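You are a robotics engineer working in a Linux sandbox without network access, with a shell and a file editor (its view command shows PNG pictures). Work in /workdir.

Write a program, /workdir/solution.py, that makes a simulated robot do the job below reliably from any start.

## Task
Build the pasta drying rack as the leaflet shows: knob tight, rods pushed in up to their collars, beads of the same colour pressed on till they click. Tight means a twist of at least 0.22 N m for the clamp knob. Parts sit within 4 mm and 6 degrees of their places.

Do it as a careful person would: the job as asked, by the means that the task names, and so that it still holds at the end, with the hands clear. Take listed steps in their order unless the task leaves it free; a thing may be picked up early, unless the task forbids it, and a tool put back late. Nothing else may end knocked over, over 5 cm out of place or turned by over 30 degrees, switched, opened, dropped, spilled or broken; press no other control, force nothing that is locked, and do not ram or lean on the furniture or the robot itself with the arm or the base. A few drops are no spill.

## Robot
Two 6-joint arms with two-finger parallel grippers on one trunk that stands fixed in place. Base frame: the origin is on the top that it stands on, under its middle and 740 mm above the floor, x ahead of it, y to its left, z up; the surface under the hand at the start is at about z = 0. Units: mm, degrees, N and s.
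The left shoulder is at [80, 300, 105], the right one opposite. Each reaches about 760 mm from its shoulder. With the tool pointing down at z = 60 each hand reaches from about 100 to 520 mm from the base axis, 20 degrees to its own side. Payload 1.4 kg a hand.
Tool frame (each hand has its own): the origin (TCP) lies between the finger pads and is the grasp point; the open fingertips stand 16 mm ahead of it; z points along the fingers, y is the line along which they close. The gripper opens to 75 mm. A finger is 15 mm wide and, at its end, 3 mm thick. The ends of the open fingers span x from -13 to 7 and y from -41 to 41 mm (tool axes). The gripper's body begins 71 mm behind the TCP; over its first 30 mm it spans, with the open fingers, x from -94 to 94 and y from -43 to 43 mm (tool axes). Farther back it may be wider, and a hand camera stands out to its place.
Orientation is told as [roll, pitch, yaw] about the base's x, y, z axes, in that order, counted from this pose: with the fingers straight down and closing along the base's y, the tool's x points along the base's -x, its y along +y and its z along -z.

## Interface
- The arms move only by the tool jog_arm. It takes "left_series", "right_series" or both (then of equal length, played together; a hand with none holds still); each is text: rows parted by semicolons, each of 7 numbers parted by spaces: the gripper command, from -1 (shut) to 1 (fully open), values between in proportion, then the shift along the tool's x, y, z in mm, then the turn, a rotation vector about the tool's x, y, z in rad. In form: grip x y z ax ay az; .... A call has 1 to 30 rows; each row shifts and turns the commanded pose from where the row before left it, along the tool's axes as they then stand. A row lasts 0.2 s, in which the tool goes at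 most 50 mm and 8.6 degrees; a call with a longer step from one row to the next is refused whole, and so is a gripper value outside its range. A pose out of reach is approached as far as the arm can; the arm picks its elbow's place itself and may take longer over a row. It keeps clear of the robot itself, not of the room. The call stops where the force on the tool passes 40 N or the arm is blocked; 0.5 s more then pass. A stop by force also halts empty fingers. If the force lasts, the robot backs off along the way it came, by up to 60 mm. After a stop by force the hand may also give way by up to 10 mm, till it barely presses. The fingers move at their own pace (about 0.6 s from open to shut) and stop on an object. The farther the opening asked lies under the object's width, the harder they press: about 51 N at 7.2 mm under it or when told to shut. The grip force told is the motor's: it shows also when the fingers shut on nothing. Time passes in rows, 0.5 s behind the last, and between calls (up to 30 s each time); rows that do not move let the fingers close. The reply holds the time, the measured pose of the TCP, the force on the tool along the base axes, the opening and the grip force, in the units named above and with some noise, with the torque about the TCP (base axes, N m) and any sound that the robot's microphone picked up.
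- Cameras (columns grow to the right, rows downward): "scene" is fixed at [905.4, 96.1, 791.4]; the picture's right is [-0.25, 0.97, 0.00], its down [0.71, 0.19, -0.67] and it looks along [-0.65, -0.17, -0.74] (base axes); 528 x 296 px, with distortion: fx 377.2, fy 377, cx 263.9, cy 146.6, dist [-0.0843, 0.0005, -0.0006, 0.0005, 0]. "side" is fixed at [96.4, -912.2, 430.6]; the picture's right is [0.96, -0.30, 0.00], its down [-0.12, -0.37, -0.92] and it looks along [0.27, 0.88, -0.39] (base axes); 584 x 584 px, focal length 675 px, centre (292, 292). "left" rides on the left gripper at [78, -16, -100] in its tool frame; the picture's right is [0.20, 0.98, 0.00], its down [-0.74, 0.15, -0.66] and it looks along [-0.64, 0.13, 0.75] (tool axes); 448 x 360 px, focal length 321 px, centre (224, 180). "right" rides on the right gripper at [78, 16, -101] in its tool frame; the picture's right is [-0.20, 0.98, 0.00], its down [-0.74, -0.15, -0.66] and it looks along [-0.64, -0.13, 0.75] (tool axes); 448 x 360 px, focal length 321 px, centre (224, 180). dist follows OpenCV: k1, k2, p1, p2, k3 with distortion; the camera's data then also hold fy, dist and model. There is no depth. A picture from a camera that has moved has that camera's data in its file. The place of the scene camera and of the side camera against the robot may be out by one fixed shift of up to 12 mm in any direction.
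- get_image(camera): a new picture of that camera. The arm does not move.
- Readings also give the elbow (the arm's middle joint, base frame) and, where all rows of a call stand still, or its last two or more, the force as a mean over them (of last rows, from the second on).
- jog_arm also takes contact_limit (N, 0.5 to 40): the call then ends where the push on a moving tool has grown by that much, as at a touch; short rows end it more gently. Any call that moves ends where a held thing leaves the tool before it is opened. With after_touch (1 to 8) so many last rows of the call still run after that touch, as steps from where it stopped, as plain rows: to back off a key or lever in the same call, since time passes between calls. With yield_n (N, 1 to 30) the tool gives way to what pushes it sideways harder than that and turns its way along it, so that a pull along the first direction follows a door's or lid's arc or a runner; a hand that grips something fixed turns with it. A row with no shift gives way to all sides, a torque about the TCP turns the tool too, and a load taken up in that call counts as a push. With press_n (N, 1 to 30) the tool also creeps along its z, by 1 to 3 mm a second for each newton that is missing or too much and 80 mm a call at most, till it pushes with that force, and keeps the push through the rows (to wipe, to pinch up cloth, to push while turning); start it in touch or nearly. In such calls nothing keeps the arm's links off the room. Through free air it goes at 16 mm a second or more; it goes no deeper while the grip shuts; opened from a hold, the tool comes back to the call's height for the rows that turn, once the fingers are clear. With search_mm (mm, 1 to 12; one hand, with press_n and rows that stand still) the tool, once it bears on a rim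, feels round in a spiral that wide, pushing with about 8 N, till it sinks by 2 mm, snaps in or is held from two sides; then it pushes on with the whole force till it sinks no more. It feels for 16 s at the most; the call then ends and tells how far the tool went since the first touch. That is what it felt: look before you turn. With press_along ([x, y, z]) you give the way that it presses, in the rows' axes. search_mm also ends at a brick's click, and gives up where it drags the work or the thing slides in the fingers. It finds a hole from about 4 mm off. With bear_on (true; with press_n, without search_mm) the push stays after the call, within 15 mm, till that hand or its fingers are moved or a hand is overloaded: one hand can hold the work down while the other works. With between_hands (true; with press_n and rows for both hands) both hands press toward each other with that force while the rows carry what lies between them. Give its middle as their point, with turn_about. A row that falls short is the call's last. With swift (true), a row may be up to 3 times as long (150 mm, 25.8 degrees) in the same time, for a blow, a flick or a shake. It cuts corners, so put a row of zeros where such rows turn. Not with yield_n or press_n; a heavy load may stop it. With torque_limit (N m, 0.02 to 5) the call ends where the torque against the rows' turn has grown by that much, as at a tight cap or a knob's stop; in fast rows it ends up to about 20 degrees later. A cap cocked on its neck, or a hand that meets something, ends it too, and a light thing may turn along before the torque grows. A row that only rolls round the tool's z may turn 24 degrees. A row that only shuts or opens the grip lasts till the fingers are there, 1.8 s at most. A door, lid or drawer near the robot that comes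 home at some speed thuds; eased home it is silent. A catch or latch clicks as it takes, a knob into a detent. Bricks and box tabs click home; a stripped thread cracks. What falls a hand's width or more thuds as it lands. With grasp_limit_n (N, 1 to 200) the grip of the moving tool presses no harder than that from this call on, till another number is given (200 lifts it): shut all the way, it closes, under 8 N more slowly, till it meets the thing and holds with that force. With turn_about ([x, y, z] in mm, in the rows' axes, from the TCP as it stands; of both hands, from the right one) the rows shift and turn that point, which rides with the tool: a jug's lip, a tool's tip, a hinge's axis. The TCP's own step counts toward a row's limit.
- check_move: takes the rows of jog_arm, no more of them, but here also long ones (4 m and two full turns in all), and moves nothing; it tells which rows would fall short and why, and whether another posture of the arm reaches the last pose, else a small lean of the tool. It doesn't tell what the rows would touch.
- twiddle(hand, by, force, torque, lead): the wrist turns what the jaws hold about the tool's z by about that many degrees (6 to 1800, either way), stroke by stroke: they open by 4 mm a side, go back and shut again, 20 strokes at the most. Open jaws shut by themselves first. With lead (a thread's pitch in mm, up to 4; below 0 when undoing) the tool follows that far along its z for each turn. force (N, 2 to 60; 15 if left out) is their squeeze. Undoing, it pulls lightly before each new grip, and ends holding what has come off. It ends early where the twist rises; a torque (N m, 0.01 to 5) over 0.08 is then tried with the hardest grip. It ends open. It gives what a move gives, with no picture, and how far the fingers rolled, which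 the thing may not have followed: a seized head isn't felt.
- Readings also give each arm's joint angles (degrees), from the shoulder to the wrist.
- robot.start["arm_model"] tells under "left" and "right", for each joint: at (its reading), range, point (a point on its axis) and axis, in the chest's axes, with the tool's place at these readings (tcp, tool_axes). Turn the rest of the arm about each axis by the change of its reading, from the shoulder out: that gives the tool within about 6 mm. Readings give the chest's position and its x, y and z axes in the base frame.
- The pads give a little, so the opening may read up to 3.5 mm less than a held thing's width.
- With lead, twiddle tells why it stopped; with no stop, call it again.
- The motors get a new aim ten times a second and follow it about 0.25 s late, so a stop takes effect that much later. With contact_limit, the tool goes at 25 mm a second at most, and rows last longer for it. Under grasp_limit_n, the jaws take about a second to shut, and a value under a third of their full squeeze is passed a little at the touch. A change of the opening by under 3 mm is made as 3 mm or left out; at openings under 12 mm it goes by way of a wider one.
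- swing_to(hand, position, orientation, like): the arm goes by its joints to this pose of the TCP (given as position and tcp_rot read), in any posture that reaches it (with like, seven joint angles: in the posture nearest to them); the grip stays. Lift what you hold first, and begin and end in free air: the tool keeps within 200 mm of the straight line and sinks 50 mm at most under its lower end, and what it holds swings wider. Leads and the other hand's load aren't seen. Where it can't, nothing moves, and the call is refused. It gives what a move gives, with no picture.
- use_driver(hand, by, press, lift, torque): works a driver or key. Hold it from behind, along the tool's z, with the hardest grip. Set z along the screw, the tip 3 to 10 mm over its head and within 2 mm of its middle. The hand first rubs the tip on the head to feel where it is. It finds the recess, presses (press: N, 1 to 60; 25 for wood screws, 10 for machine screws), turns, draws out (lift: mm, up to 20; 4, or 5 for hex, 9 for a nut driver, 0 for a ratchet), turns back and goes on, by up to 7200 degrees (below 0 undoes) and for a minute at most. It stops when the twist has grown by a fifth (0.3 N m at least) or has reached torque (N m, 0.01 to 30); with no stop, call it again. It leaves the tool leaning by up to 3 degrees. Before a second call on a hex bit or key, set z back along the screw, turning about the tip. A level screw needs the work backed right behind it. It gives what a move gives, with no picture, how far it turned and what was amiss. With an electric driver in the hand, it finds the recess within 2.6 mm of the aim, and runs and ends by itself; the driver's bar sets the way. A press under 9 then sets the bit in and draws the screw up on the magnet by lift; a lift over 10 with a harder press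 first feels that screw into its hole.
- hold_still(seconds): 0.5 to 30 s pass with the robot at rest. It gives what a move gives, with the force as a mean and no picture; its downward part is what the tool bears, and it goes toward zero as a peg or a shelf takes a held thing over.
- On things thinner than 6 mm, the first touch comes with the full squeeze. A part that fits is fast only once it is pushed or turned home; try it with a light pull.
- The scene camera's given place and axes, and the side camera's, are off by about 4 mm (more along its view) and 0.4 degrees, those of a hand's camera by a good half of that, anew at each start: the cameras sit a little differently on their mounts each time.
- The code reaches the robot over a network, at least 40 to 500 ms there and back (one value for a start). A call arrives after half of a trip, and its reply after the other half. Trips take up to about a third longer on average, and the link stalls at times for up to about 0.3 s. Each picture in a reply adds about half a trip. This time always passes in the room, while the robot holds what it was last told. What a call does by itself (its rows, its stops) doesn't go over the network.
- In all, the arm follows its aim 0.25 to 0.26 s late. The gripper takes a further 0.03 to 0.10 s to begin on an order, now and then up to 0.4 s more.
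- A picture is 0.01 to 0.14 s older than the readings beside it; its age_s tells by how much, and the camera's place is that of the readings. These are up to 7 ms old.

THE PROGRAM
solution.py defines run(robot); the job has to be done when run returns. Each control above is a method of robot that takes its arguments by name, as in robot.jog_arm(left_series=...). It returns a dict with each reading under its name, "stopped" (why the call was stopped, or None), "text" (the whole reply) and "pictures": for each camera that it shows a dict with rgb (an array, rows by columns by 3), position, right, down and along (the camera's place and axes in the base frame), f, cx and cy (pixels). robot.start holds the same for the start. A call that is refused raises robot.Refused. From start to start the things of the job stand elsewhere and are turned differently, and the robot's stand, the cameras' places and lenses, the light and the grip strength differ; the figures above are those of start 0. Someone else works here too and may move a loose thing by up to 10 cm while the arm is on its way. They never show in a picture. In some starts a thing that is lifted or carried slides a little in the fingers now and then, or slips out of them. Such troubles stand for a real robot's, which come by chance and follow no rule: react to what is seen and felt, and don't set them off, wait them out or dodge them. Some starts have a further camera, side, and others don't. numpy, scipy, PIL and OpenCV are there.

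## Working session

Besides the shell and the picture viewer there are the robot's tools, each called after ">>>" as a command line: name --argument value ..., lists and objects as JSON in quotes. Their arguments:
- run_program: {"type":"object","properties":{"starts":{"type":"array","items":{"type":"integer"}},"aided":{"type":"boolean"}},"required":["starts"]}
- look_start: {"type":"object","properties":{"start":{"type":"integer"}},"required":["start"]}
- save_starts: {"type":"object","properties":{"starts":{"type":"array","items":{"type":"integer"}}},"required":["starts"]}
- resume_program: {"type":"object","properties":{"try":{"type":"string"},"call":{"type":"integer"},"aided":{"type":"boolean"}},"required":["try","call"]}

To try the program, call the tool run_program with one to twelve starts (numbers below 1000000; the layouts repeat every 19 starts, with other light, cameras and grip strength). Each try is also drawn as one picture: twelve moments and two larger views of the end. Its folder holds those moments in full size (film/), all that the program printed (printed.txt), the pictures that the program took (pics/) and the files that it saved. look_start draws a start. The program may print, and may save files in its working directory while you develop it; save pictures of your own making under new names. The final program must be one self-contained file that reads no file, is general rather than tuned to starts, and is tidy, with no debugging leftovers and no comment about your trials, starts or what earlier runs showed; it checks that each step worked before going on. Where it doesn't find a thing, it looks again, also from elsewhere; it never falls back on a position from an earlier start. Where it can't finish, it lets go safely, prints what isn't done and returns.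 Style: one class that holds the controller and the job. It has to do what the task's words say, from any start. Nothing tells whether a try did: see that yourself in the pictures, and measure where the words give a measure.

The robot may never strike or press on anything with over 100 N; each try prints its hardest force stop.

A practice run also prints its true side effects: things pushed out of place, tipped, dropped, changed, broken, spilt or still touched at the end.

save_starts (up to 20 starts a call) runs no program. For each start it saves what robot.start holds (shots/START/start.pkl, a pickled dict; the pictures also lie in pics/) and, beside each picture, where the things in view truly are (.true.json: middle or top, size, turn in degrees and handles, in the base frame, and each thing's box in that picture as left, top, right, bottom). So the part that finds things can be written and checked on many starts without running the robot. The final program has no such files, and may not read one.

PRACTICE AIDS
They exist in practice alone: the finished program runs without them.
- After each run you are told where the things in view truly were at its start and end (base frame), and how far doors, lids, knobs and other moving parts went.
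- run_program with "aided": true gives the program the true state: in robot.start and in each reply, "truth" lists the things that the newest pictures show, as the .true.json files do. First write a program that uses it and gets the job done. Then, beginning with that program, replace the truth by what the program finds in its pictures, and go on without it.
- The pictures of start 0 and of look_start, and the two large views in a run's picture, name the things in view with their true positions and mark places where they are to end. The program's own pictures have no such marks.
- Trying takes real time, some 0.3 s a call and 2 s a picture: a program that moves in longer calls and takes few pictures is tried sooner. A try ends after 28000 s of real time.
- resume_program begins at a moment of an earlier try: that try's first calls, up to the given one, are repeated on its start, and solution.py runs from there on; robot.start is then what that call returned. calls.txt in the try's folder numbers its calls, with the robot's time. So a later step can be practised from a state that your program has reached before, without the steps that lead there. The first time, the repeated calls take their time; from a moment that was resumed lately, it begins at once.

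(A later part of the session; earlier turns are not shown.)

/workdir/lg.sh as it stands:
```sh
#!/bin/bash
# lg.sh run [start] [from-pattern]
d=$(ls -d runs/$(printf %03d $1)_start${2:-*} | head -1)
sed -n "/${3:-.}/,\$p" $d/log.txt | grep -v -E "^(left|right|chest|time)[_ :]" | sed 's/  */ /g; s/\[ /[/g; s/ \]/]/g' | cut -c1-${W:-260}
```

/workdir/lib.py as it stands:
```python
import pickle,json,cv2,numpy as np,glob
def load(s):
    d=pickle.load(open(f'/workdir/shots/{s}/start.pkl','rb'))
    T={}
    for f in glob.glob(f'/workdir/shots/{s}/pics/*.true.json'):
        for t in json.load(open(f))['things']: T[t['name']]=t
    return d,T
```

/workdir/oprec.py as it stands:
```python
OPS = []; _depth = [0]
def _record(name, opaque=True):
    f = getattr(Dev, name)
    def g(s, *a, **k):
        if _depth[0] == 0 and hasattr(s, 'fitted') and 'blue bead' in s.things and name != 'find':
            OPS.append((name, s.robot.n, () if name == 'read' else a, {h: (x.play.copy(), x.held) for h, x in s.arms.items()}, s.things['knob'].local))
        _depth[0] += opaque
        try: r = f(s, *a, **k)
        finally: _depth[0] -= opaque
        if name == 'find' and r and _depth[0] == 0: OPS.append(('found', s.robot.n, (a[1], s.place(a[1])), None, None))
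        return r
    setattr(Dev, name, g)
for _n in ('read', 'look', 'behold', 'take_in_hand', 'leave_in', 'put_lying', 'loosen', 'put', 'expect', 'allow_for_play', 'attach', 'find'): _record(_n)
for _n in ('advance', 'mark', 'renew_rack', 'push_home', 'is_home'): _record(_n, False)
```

```bash
cd /workdir && cat rerec.py && cat mock.py | head -120 && cat t34.py && W=200 ./lg.sh 33 24 'STEP check_blue' | head -60
```

```text
# exact replay of a run with its own program, to record the estimator's operations
import sys,os,pickle,cv2
from dev import rundir
d=rundir(int(sys.argv[1]),int(sys.argv[2])); L=pickle.load(open(d+'/log.pkl','rb'))
src=open(d+'/solution.py').read()+'\n'+open('/workdir/oprec.py').read()
G={'__name__':'x'}; exec(compile(src,'sol','exec'),G); G['CKS']=False; G['LOG']=open('/workdir/v/rerec%s.txt'%sys.argv[2],'w')
import glob
PICS=iter(sorted((p for p in glob.glob(d+'/pics/*.png') if '/000_' not in p),key=lambda p:int(os.path.basename(p).split('_')[0])))
class R:
    class Refused(Exception): pass
    start=L['start']; it=iter(L['calls'])
    def __getattr__(s,k):
        def call(**kw):
            c=next(s.it); assert c[1]==k and c[2].get('camera')==kw.get('camera'),(c[0],c[1],k); r=dict(c[3])
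            if k=='get_image':
                cam=kw['camera']; r['pictures']={cam:dict(r['pictures'][cam],rgb=cv2.imread(next(PICS))[...,::-1].copy())}
            return r
        return call
G['Dev'].dump=lambda s:None
c=G['Dev'](G['Rec'](R()))
try: c.build()
except BaseException as e: print('ended',repr(e))
print(c.robot.n,len(L['calls'])); pickle.dump(G['OPS'],open(d+'/ops.pkl','wb'))
# kinematic stand-in for the robot, to test the planning offline
from off import *
class Fake:
    Refused=RuntimeError
    def __init__(s,c): s.c=c; s.n=0; s.t=0; s.truth={}; s.calls=[]; s.strokes=0
    def reply(s):
        r=dict(stopped=None,text='',time=s.t,pictures={})
        for h,a in s.c.arms.items():
            q=np.zeros(7); q[a.joints]=a.q; T=a.reading
            r.update({h+'_position':T[:3,3],h+'_tcp_rot':Rotation.from_matrix(T[:3,:3]@TOOL_DOWN).as_euler('xyz',degrees=True),h+'_joint angles':q,h+'_finger_gap':a.gap,h+'_force':np.zeros(3),h+'_moment':[0,0,.6],h+'_finger_force':0})
        return r
    def jog_arm(s,**k):
        s.n+=1; r=s.reply()
        for h,a in s.c.arms.items():
            if h+'_series' not in k: continue
            T=a.command; q=a.q
            for row in k[h+'_series'].split(';'):
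                v=np.array(row.split(),float); T=nudge(T,v[1:]); q2=solve_joints(a,T,q); s.t+=.2
                assert size_of(v[1:])[0]<=50 and size_of(v[1:])[1]<=8.6,size_of(v[1:])
                if q2 is None or joint_room(a,q2)<0: r['text']='out of reach'; T=chain(a,q)[0]; break
                q=q2
            Q=np.zeros(7); Q[a.joints]=q; gap=(v[0]+1)/2*FULL_GAP
            for n,t in sorted(s.c.things.items(),key=lambda e:e[0]!='knob'):
                kind=KINDS.get(n.split()[-1])
                if kind and t.local is not None and gap<5 and gap_between((t.shape,s.c.place(n)),(tube_shape(np.zeros(3),14*Z,3),s.c.place(h)),5)<3: gap=width_in(n,inv(s.c.place(n))@s.c.place(h))-1
            if a.held and v[0]==-1: gap=a.width
            r.update({h+'_position':T[:3,3],h+'_tcp_rot':Rotation.from_matrix(T[:3,:3]@TOOL_DOWN).as_euler('xyz',degrees=True),h+'_joint angles':Q,h+'_finger_gap':gap})
        if 'torque_limit' in k:
            s.strokes+=1
            if s.strokes>22: r['stopped']='torque'
        if len(k)==2 and 'left_series' in k and 'right_series' in k: r['heard']='snap'
        s.t+=.5; return r
def mock(c):
    c.robot=Fake(c); c.marks={}; c.look=lambda hand,*names: {n:True for n in names}; c.dump=lambda:None; return c
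def LEAN(T):
    d=T['clamp disc']; tr=truth_poses(T)['tray']; l=apply(inv(tr),d['centre']); k=np.abs(l[:2]).argmax(); out=tr[:3,k]*np.sign(l[k])
    return pose(d['centre'],spin(np.cross(Z,out),d['tilt']))@pose(-6*Z)
def from_truth(st):
    d,T=load(st); c=Dev(Rec(SimpleNamespace(start=d,Refused=RuntimeError))); mock(c)
    for n,P in truth_poses(T).items():
        if n=='knob' and T['clamp knob']['foot_top_z'][0]<5: P=pose((*P[:2,3],0))@UPSIDE_DOWN
        if n=='disc' and T['clamp disc']['tilt']>20: P=LEAN(T)
        c.put_lying(n,P,1,.3)
    for h,a in c.arms.items():
        q=c.lookout(h,-10); a.q=q; a.command=a.reading=chain(a,q)[0]; c.refresh(h)
    c.passed=['survey']; return c
from mock import *
import off
for st in map(int,sys.argv[1:]):
    c=from_truth(st); t=time.process_time(); g=Dev.attempt.__globals__; g['LOG']=open('v/mock%d.txt'%st,'w')
    print('---',st,fmt(c.place('base')))
    try: c.build()
    except Exception: print(traceback.format_exc()[-600:])
    print(st,'calls',c.robot.n,'t %.0f'%c.robot.t,'cpu %.0f'%(time.process_time()-t),fmt(c.place('base')),len(c.fitted))
=== STEP check_blue rod t1295 cpu96 22:09:08
#912 t1298 l 18r d[55.7 65.9 -12.6] at[303.8 51. 268.7] dq[0. 0. 0. 0. 0. 0.] F[-0.2 0.6 -0.2] M[0.0, 0.09, -0.05] g39.6 stops so far: 1, the hardest at 47 N | stopped in row 14 (left hand): the force
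#913 t1303 r 20r d[20.8 -268.7 -104.6] at[305.1 -254.4 153.6] dq[-9.6 -2.8 -11.5 21.7 15. -7.2] F[-0.2 0.8 -0.8] M[0.01, -0.04, 0.05] g39.0 stops so far: 1, the hardest at 47 N
#914 t1306 l 13r d[-68. 279.8 -54.8] at[243.8 333.5 209.] dq[-1.2 1.5 -0.2 0.1 -2.6 -1.7] F[-1.8 -1.7 -1.5] M[0.01, -0.06, 0.05] g39.6 stops so far: 1, the hardest at 47 N
#915 t1309 r 10r d[-82.2 153.9 27.9] at[223.1 -100.9 181.2] dq[-0.1 -0.4 -0.7 -0.5 1.2 -0.2] F[-0.7 -1.3 -0.3] M[0.02, -0.01, 0.01] g39.0 stops so far: 1, the hardest at 47 N
#916 t1309 PIC right
 tray False m0.39 n138 d[-0.4 1.2 1.] [-0. -0. 0.2] -> [331.3 192.7 -0.5] y-0.5 t0.4
 base True m0.78 n161 d[0.2 3.3 0.2] [0.2 0. -1.6] -> [297.1 -14. 0.] y-4.7 t0.0
 find base True 0.6s [(0.52, [297, -17, 0], -3, 0), (0.26, [297, -8, 0], -13, 0), (0.23, [456, 73, 0], 47, 0), (0.18, [312, 64, 0], -13, 0)]
#917 t1311 r 5r d[91.5 19.7 54.4] at[314.9 -81. 235.7] dq[-0.4 -0.7 -0.4 -0.9 0.8 -0.2] F[-3.3 -1.8 -3.4] M[-0.01, 0.04, -0.04] g39.0 stops so far: 1, the hardest at 47 N
#918 t1311 PIC right
 beam True m0.80 n216 d[1.8 -0.7 0.1] [0.2 0.6 -0.5] -> [298.9 -14.8 151.] y-5.5 t0.5
 blue rod True m0.45 n224 d[-0.1 -2.1 -0.4] [-1.2 0. -0.9] -> [386.2 -25.2 150.1] y-6.2 t0.9
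=== END check_blue rod True
 TRUTH post [298 -15 99] y-96 t0 e[0 1 -1] | beam [298 -15 151] y-96 t0 e[1 0 0] | red rod [210 -14 150] y174 t90 e[1 8 2] | yellow rod [256 -16 150] y-7 t90 e[1 6 1] | green rod [339 -37 150] y-5 t90
=== CHECKPOINT check_green rod 918
=== STEP check_green rod t1311 cpu98 22:09:20
#919 t1313 r 3r d[-37.5 -3.7 0.7] at[278.1 -84.6 236.6] dq[0. -1.1 0.2 -1.1 0.9 -0.] F[1.9 1.2 2.9] M[0.01, 0.05, 0.02] g39.0 stops so far: 1, the hardest at 47 N
#920 t1313 PIC right
 post True m0.94 n47 d[0.3 0.8 -0.] [0.2 0.3 1.4] -> [298. -13.7 8.] y-3.4 t0.1
 beam True m0.77 n305 d[0.5 -0.6 0.4] [-0.1 0.5 -0.9] -> [298.8 -14.3 151.1] y-5.4 t0.5
 green rod False m0.38 n172 d[-0.2 5.3 -0.2] [-0.3 0. 0.5] -> [340.6 -18.2 150.8] y-5.4 t0.5
!!! FAIL the green rod is not where it was
=== RECOVER
 TRUTH red rod [210 -14 150] y174 t90 e[1 8 2] | yellow rod [256 -16 150] y-7 t90 e[1 6 1] | green rod [339 -37 150] y-5 t90 e[2 19 1] | blue rod [385 -32 150] y175 t90 e[1 8 0] | red bead [223 105 15
#921 t1314 l 2r d[-1.5 4.7 0.8] at[242.5 339.1 210.2] dq[-0.9 1.3 -0.2 -0. -2.4 -1.5] F[0.3 -0.1 0.4] M[-0.04, -0.02, 0.0] g39.6 stops so far: 1, the hardest at 47 N
#921 t1314 r 1r d[-0.6 -0.2 0.3] at[277.7 -84.4 236.7] dq[0. -0.9 0.1 -1.1 1. -0.] F[-1. -1. -1.6] M[0.06, -0.03, 0.0] g39.0 stops so far: 1, the hardest at 47 N
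#922 t1316 r 5r d[-62.5 1.7 -54.4] at[215.2 -82.6 182.4] dq[-0.1 -0.8 0. -0.7 1.1 0.3] F[-1.9 -2.4 -2.5] M[0.02, 0.0, -0.01] g39.0 stops so far: 1, the hardest at 47 N
#923 t1316 PIC right
 base True m0.83 n144 d[-0.6 5.7 -0.7] [-0. -0.2 -0.2] -> [297.7 -14. -0.] y-4.7 t0.0
 find base True 0.6s [(0.54, [298, -14, 0], -5, 0), (0.54, [298, -20, 0], -5, 0), (0.41, [292, -14, 0], -5, 0), (0.41, [292, -20, 0], -5, 0)]
#924 t1318 r 5r d[58.4 0.7 53.3] at[273.9 -81.7 235.] dq[-0.2 -1.6 0.6 -1.6 1.1 -0.1] F[-3.7 -1.7 -4.] M[-0.03, -0.04, -0.02] g39.0 stops so far: 1, the hardest at 47 N
#925 t1318 PIC right
 post True m0.93 n51 d[0.4 0.2 -0.] [0.2 0.3 0.6] -> [298.1 -14.2 8.] y-3.3 t0.1
 beam True m0.77 n307 d[0.9 -0.3 0.4] [-0. 0.6 -0.5] -> [299.2 -14.6 151.1] y-5.5 t0.5
 green rod False m0.38 n172 d[-0.2 5.5 -0.2] [-0.3 0. 0.6] -> [341. -18.7 150.7] y-5.5 t0.5
!!! FAIL the green rod is not where it was
=== RECOVER
 TRUTH red rod [210 -14 150] y174 t90 e[2 8 2] | yellow rod [256 -16 150] y-7 t90 e[1 6 1] | green rod [339 -37 150] y-5 t90 e[2 18 1] | blue rod [385 -32 150] y175 t90 e[2 7 0] | red bead [223 105 15
#926 t1320 l 1r d[-2.1 3.6 2.2] at[240.3 342.6 212.4] dq[-0.9 1.2 -0.1 -0.2 -2.7 -1.6] F[2.2 0.1 1.7] M[-0.05, 0.06, -0.02] g39.6 stops so far: 1, the hardest at 47 N
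#926 t1320 r 1r d[0.5 -0.7 0.4] at[275.7 -82.6 236.] dq[-0.2 -1. -0.1 -1. 1.2 0.] F[-1.8 0. -1.] M[0.0, 0.07, -0.01] g39.0 stops so far: 1, the hardest at 47 N
#927 t1321 l 3r d[2. -6.6 -2.3] at[242.3 336. 210.1] dq[-0.9 1.7 -0.1 -0.2 -3. -1.5] F[1. -0.8 1.1] M[0.0, 0.04, 0.06] g39.6 stops so far: 1, the hardest at 47 N
#928 t1323 r 7r d[-29.7 -23.4 -53.8] at[246. -106.1 182.3] dq[-0.2 -1.2 0.5 -0.9 0.6 -0.4] F[1.4 1.6 0.7] M[0.0, 0.04, -0.03] g39.0 stops so far: 1, the hardest at 47 N
#929 t1323 PIC right
 tray False m0.08 n97 d[0. 0.3 0.3] [-0. -0. 0.1] -> [331.2 192.7 -0.5] y-0.5 t0.4
 find base False 0.4s [(0.42, [298, -14, 0], -5, 0), (0.42, [292, -14, 0], -5, 0), (0.25, [292, -20, 0], -5, 0), (0.14, [370, -14, 0], 5, 0)]
#930 t1327 r 13r d[-0.9 -227. 24.] at[245.9 -332.6 205.7] dq[-1.2 -1.2 0.9 -1.2 -0.9 -0.2] F[1.6 1.4 2.2] M[-0.02, 0.04, -0.05] g39.0 stops so far: 1, the hardest at 47 N
#931 t1330 l 10r d[-39.2 -291. -33.7] at[203.2 45.2 176.4] dq[-0.2 -1. -0.8 -0.4 -2.2 -1.2] F[-1.4 3.5 -2.7] M[-0.03, 0.01, -0.02] g39.6 stops so far: 1, the hardest at 47 N
#932 t1330 PIC left
 base True m0.93 n142 d[-3. -0.1 1.1] [-0.3 -0.1 -0.4] -> [297.3 -14.9 0.1] y-4.9 t0.0
 find base True 0.7s [(0.64, [300, -15, 0], -5, 0), (0.64, [294, -15, 0], -5, 0), (0.19, [300, -6, 0], 5, 0), (0.16, [309, -24, 0], -15, 0)]
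#933 t1334 l 16r d[40.6 287.7 37.4] at[243.9 333.3 213.5] dq[-1.4 1.6 0.8 -0.5 -2.6 -1.8] F[0.4 -1.1 -1.2] M[0.0, -0.05, 0.05] g39.6 stops so far: 1, the hardest at 47 N
#934 t1338 r 13r d[50.7 227.2 31.6] at[296.2 -105.7 237.3] dq[0.3 -0.8 -0.1 -1. 0.6 -0.2] F[0.5 -0.2 1.] M[-0.03, 0.0, -0.02] g39.0 stops so far: 1, the hardest at 47 N
#935 t1338 PIC right
 post True m0.92 n65 d[-1.5 -1.9 -0.] [0.3 0.5 -1.7] -> [296.6 -15.7 8.1] y-4.6 t0.1
 beam True m0.80 n290 d[2.1 1.6 0.1] [-0. 0.5 1.2] -> [298.8 -14.4 151.2] y-5.5 t0.4
 green rod True m0.55 n205 d[0. -9.8 0.] [0.3 0. 1.1] -> [339.8 -27.9 150.9] y-4.7 t0.4
#936 t1340 r 1r d[-0.7 -0.4 -0.1] at[296.9 -105.4 237.1] dq[0.3 -0.9 0. -1.1 0.5 -0.2] F[-1.2 -0.6 -1.4] M[-0.01, 0.02, -0.02] g39.0 stops so far: 1, the hardest at 47 N
#937 t1341 r 6r d[32.3 7.4 -47.7] at[329.2 -98.1 189.4] dq[-0.6 -1.2 0.3 -1.2 -0.1 -0.3] F[3.9 2.3 2.8] M[-0.09, 0.02, -0.05] g39.0 stops so far: 1, the hardest at 47 N
#938 t1341 PIC right
```

```bash
cd /workdir && for s in 28 33; do W=140 ./lg.sh 33 $s 'STEP check_blue' | grep -E "rod (True|False)|PIC"; done; cat sv.py off.py dev.py | head -90
```

```text
#717 t1176 PIC right
 blue rod True m0.70 n242 d[-1.4 -1.8 1.] [-0.2 -0.1 -1.] -> [335.2 -26.2 151.1] y4.1 t0.5
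=== END check_blue rod True
#719 t1178 PIC right
 green rod True m0.83 n207 d[-0.6 -1.5 0.7] [-0.2 0. -0.4] -> [289. -29.9 151.5] y4.8 t0.7
=== END check_green rod True
#721 t1180 PIC right
 yellow rod True m0.77 n234 d[-0.4 -2.2 0.6] [-0.5 0.1 -0.2] -> [205.6 -37.6 152.3] y4.9 t0.6
=== END check_yellow rod True
#723 t1182 PIC right
 red rod True m0.74 n203 d[-1.1 -2.2 1.] [0. 0.1 -0.2] -> [159.6 -41.6 153.2] y4.9 t0.7
=== END check_red rod True
#917 t1798 PIC right
 blue rod True m0.74 n240 d[-0.5 -0.9 0.2] [-0.2 -0. -1.] -> [458.9 -113.3 149.6] y-8.3 t0.7
=== END check_blue rod True
#919 t1801 PIC right
 green rod True m0.75 n223 d[-0.7 -1.1 0.4] [-0.3 0.1 0.2] -> [413. -107.3 150.1] y-7.0 t0.8
=== END check_green rod True
#921 t1804 PIC right
 yellow rod True m0.72 n240 d[-1.3 -1.9 0.8] [-0.9 0.1 -0.3] -> [330.2 -97.4 151.] y-7.5 t0.9
=== END check_yellow rod True
#923 t1806 PIC right
 red rod True m0.83 n240 d[-1.3 -1.8 1.1] [-0.2 0.3 0.5] -> [284.5 -91.3 151.7] y-6.9 t0.6
=== END check_red rod True
# sv.py run start cols scale n1 n2 ... | a:b
from off import *
L=runlog(sys.argv[1],sys.argv[2]); pics=[k[0] for k in L['calls'] if k[1]=='get_image']; ns=[]
for a in sys.argv[5:]:
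    if ':' in a: lo,hi=map(int,a.split(':')); ns+=[n for n in pics if lo<=n<=hi]
    else: ns.append(int(a))
mont([overlay(L,n,{} if os.environ.get('RAW') else None,float(sys.argv[4])) for n in ns],'v/a.png',int(sys.argv[3]))
# offline: load the whole source + harness, replay recorded calls
import sys,glob,pickle,os
for _f in sorted(glob.glob('/workdir/src/[a-y]_*.py')): globals().setdefault('_src',[]).append(open(_f).read())
exec(compile(''.join(_src)+open('/workdir/devh.py').read(),'src','exec'))
from mont import mont
from lib import load
from dev import draw,rundir,tpose
from shapes_dev import NAMES
LOG=sys.stdout; CKS=False
def runlog(n,st=None):
    L=pickle.load(open(rundir(n,st)+'/log.pkl','rb'))
    for c in L['calls']:
        for p in c[3].get('pictures',{}).values():
            if 'jpg' in p: p['rgb']=cv2.imdecode(p['jpg'],1)
    return L
class Replay:
    Refused=RuntimeError
    def __init__(s,L): s.start=L['start']; s.it=iter(L['calls']); s.fake=not any(c[2].get('camera')=='scene' for c in L['calls'])
    def __getattr__(s,k):
        def call(**kw):
            if kw.get('camera')=='scene' and s.fake: return s.start
            c=next(s.it); assert c[1]==k,(c[0],c[1],k); return c[3]
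        return call
def truth_poses(t):
    o={NAMES[n][0]:tpose(v,NAMES[n][2],NAMES[n][1]) for n,v in t.items() if n in NAMES}
    if 'pasta drying rack leaflet' in t: o['leaflet']=tpose(t['pasta drying rack leaflet'],0,90)@pose((-96.5,0,0))
    return o
def overlay(L,n,marks=None,scale=1,crop=None,gamma=.7):
    c=[c for c in L['calls'] if c[0]==n][0]; cam=c[2]['camera']; v=SimpleNamespace(rgb=c[3]['pictures'][cam]['rgb']); it=[]
    for name,ok,px,sup in (L['marks'] if marks is None else marks).get(n,[]):
        it+=[(px[sup>.25],(255,0,0) if ok else (255,255,0)),(px[sup<=.25],(0,0,255))]
    im=draw(v,it,scale,crop,gamma,cam in HANDS); cv2.putText(im,'%d %s'%(n,cam),(4,16),0,.55,(0,255,255),2); return im
def ck(n,tag,st=None):
    k,d=pickle.load(open(rundir(n,st)+'/ck_%s.pkl'%tag,'rb')); c=Dev.__new__(Dev); c.__dict__.update(d); upgrade(c); return c
def errors(c,T):
    o=[]
    for n,P in T.items():
        if not c.known(n): o.append(n+' MISSING'); continue
        per=1 if n in('disc','knob') else 180 if n in ('base','post') else 360
        o.append('%s %s %.0f'%(n,(c.place(n)-P)[:3,3].round().astype(int),wrap(yaw_of(c.place(n))-yaw_of(P),per)))
    return ' | '.join(o)
import sys,pickle,glob,json
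for _f in sorted(glob.glob('/workdir/src/[a-d]_*.py')): exec(compile(open(_f).read(),_f,'exec'))
from scipy.optimize import least_squares
from mont import mont
from lib import load
np.set_printoptions(linewidth=200,suppress=True,precision=2)
def rundir(n,st=None): return glob.glob(f'/workdir/runs/{int(n):03d}_start{"*" if st is None else st}')[0]
def runlog(n,st=None): return pickle.load(open(rundir(n,st)+'/log.pkl','rb'))
mkview=new_view
def tpose(t,z=None,dy=0):
    c=t['centre']; return flat(c[0],c[1],c[2] if z is None else z,t['yaw']+dy)
def draw(view,items,scale=2,crop=None,gamma=0.7,flip=True):
    im=(255*(view.rgb[:,:,::-1]/255.)**gamma).astype(np.uint8)
    im=cv2.resize(im,None,fx=scale,fy=scale,interpolation=cv2.INTER_CUBIC)
    for it in items:
        if isinstance(it[0],np.ndarray): px,col=it
        else:
            sh,T,col=it
            P,M,_=visible_edges(sh,apply(inv(T),view.T[:3,3])); P=apply(T,P)
            P=P[~hidden(view.T[:3,3],P,[(sh,T,-0.3)])]; px=project(view,P)
        for u in px:
            if np.abs(u).max()<2000: cv2.circle(im,tuple(((u+.5)*scale*16-8).astype(int)),12,col,-1,cv2.LINE_AA,4)
    if crop is not None:
        x,y,w,h=[int(c*scale) for c in crop]; x=int(np.clip(x-w//2,0,im.shape[1]-w)); y=int(np.clip(y-h//2,0,im.shape[0]-h)); im=im[y:y+h,x:x+w]
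    return np.ascontiguousarray(im[::-1,::-1] if flip else im)
```

```bash
cd /workdir && python3 sv.py 33 24 2 1.6 918 920 935 938
```

```text
(no output)
```

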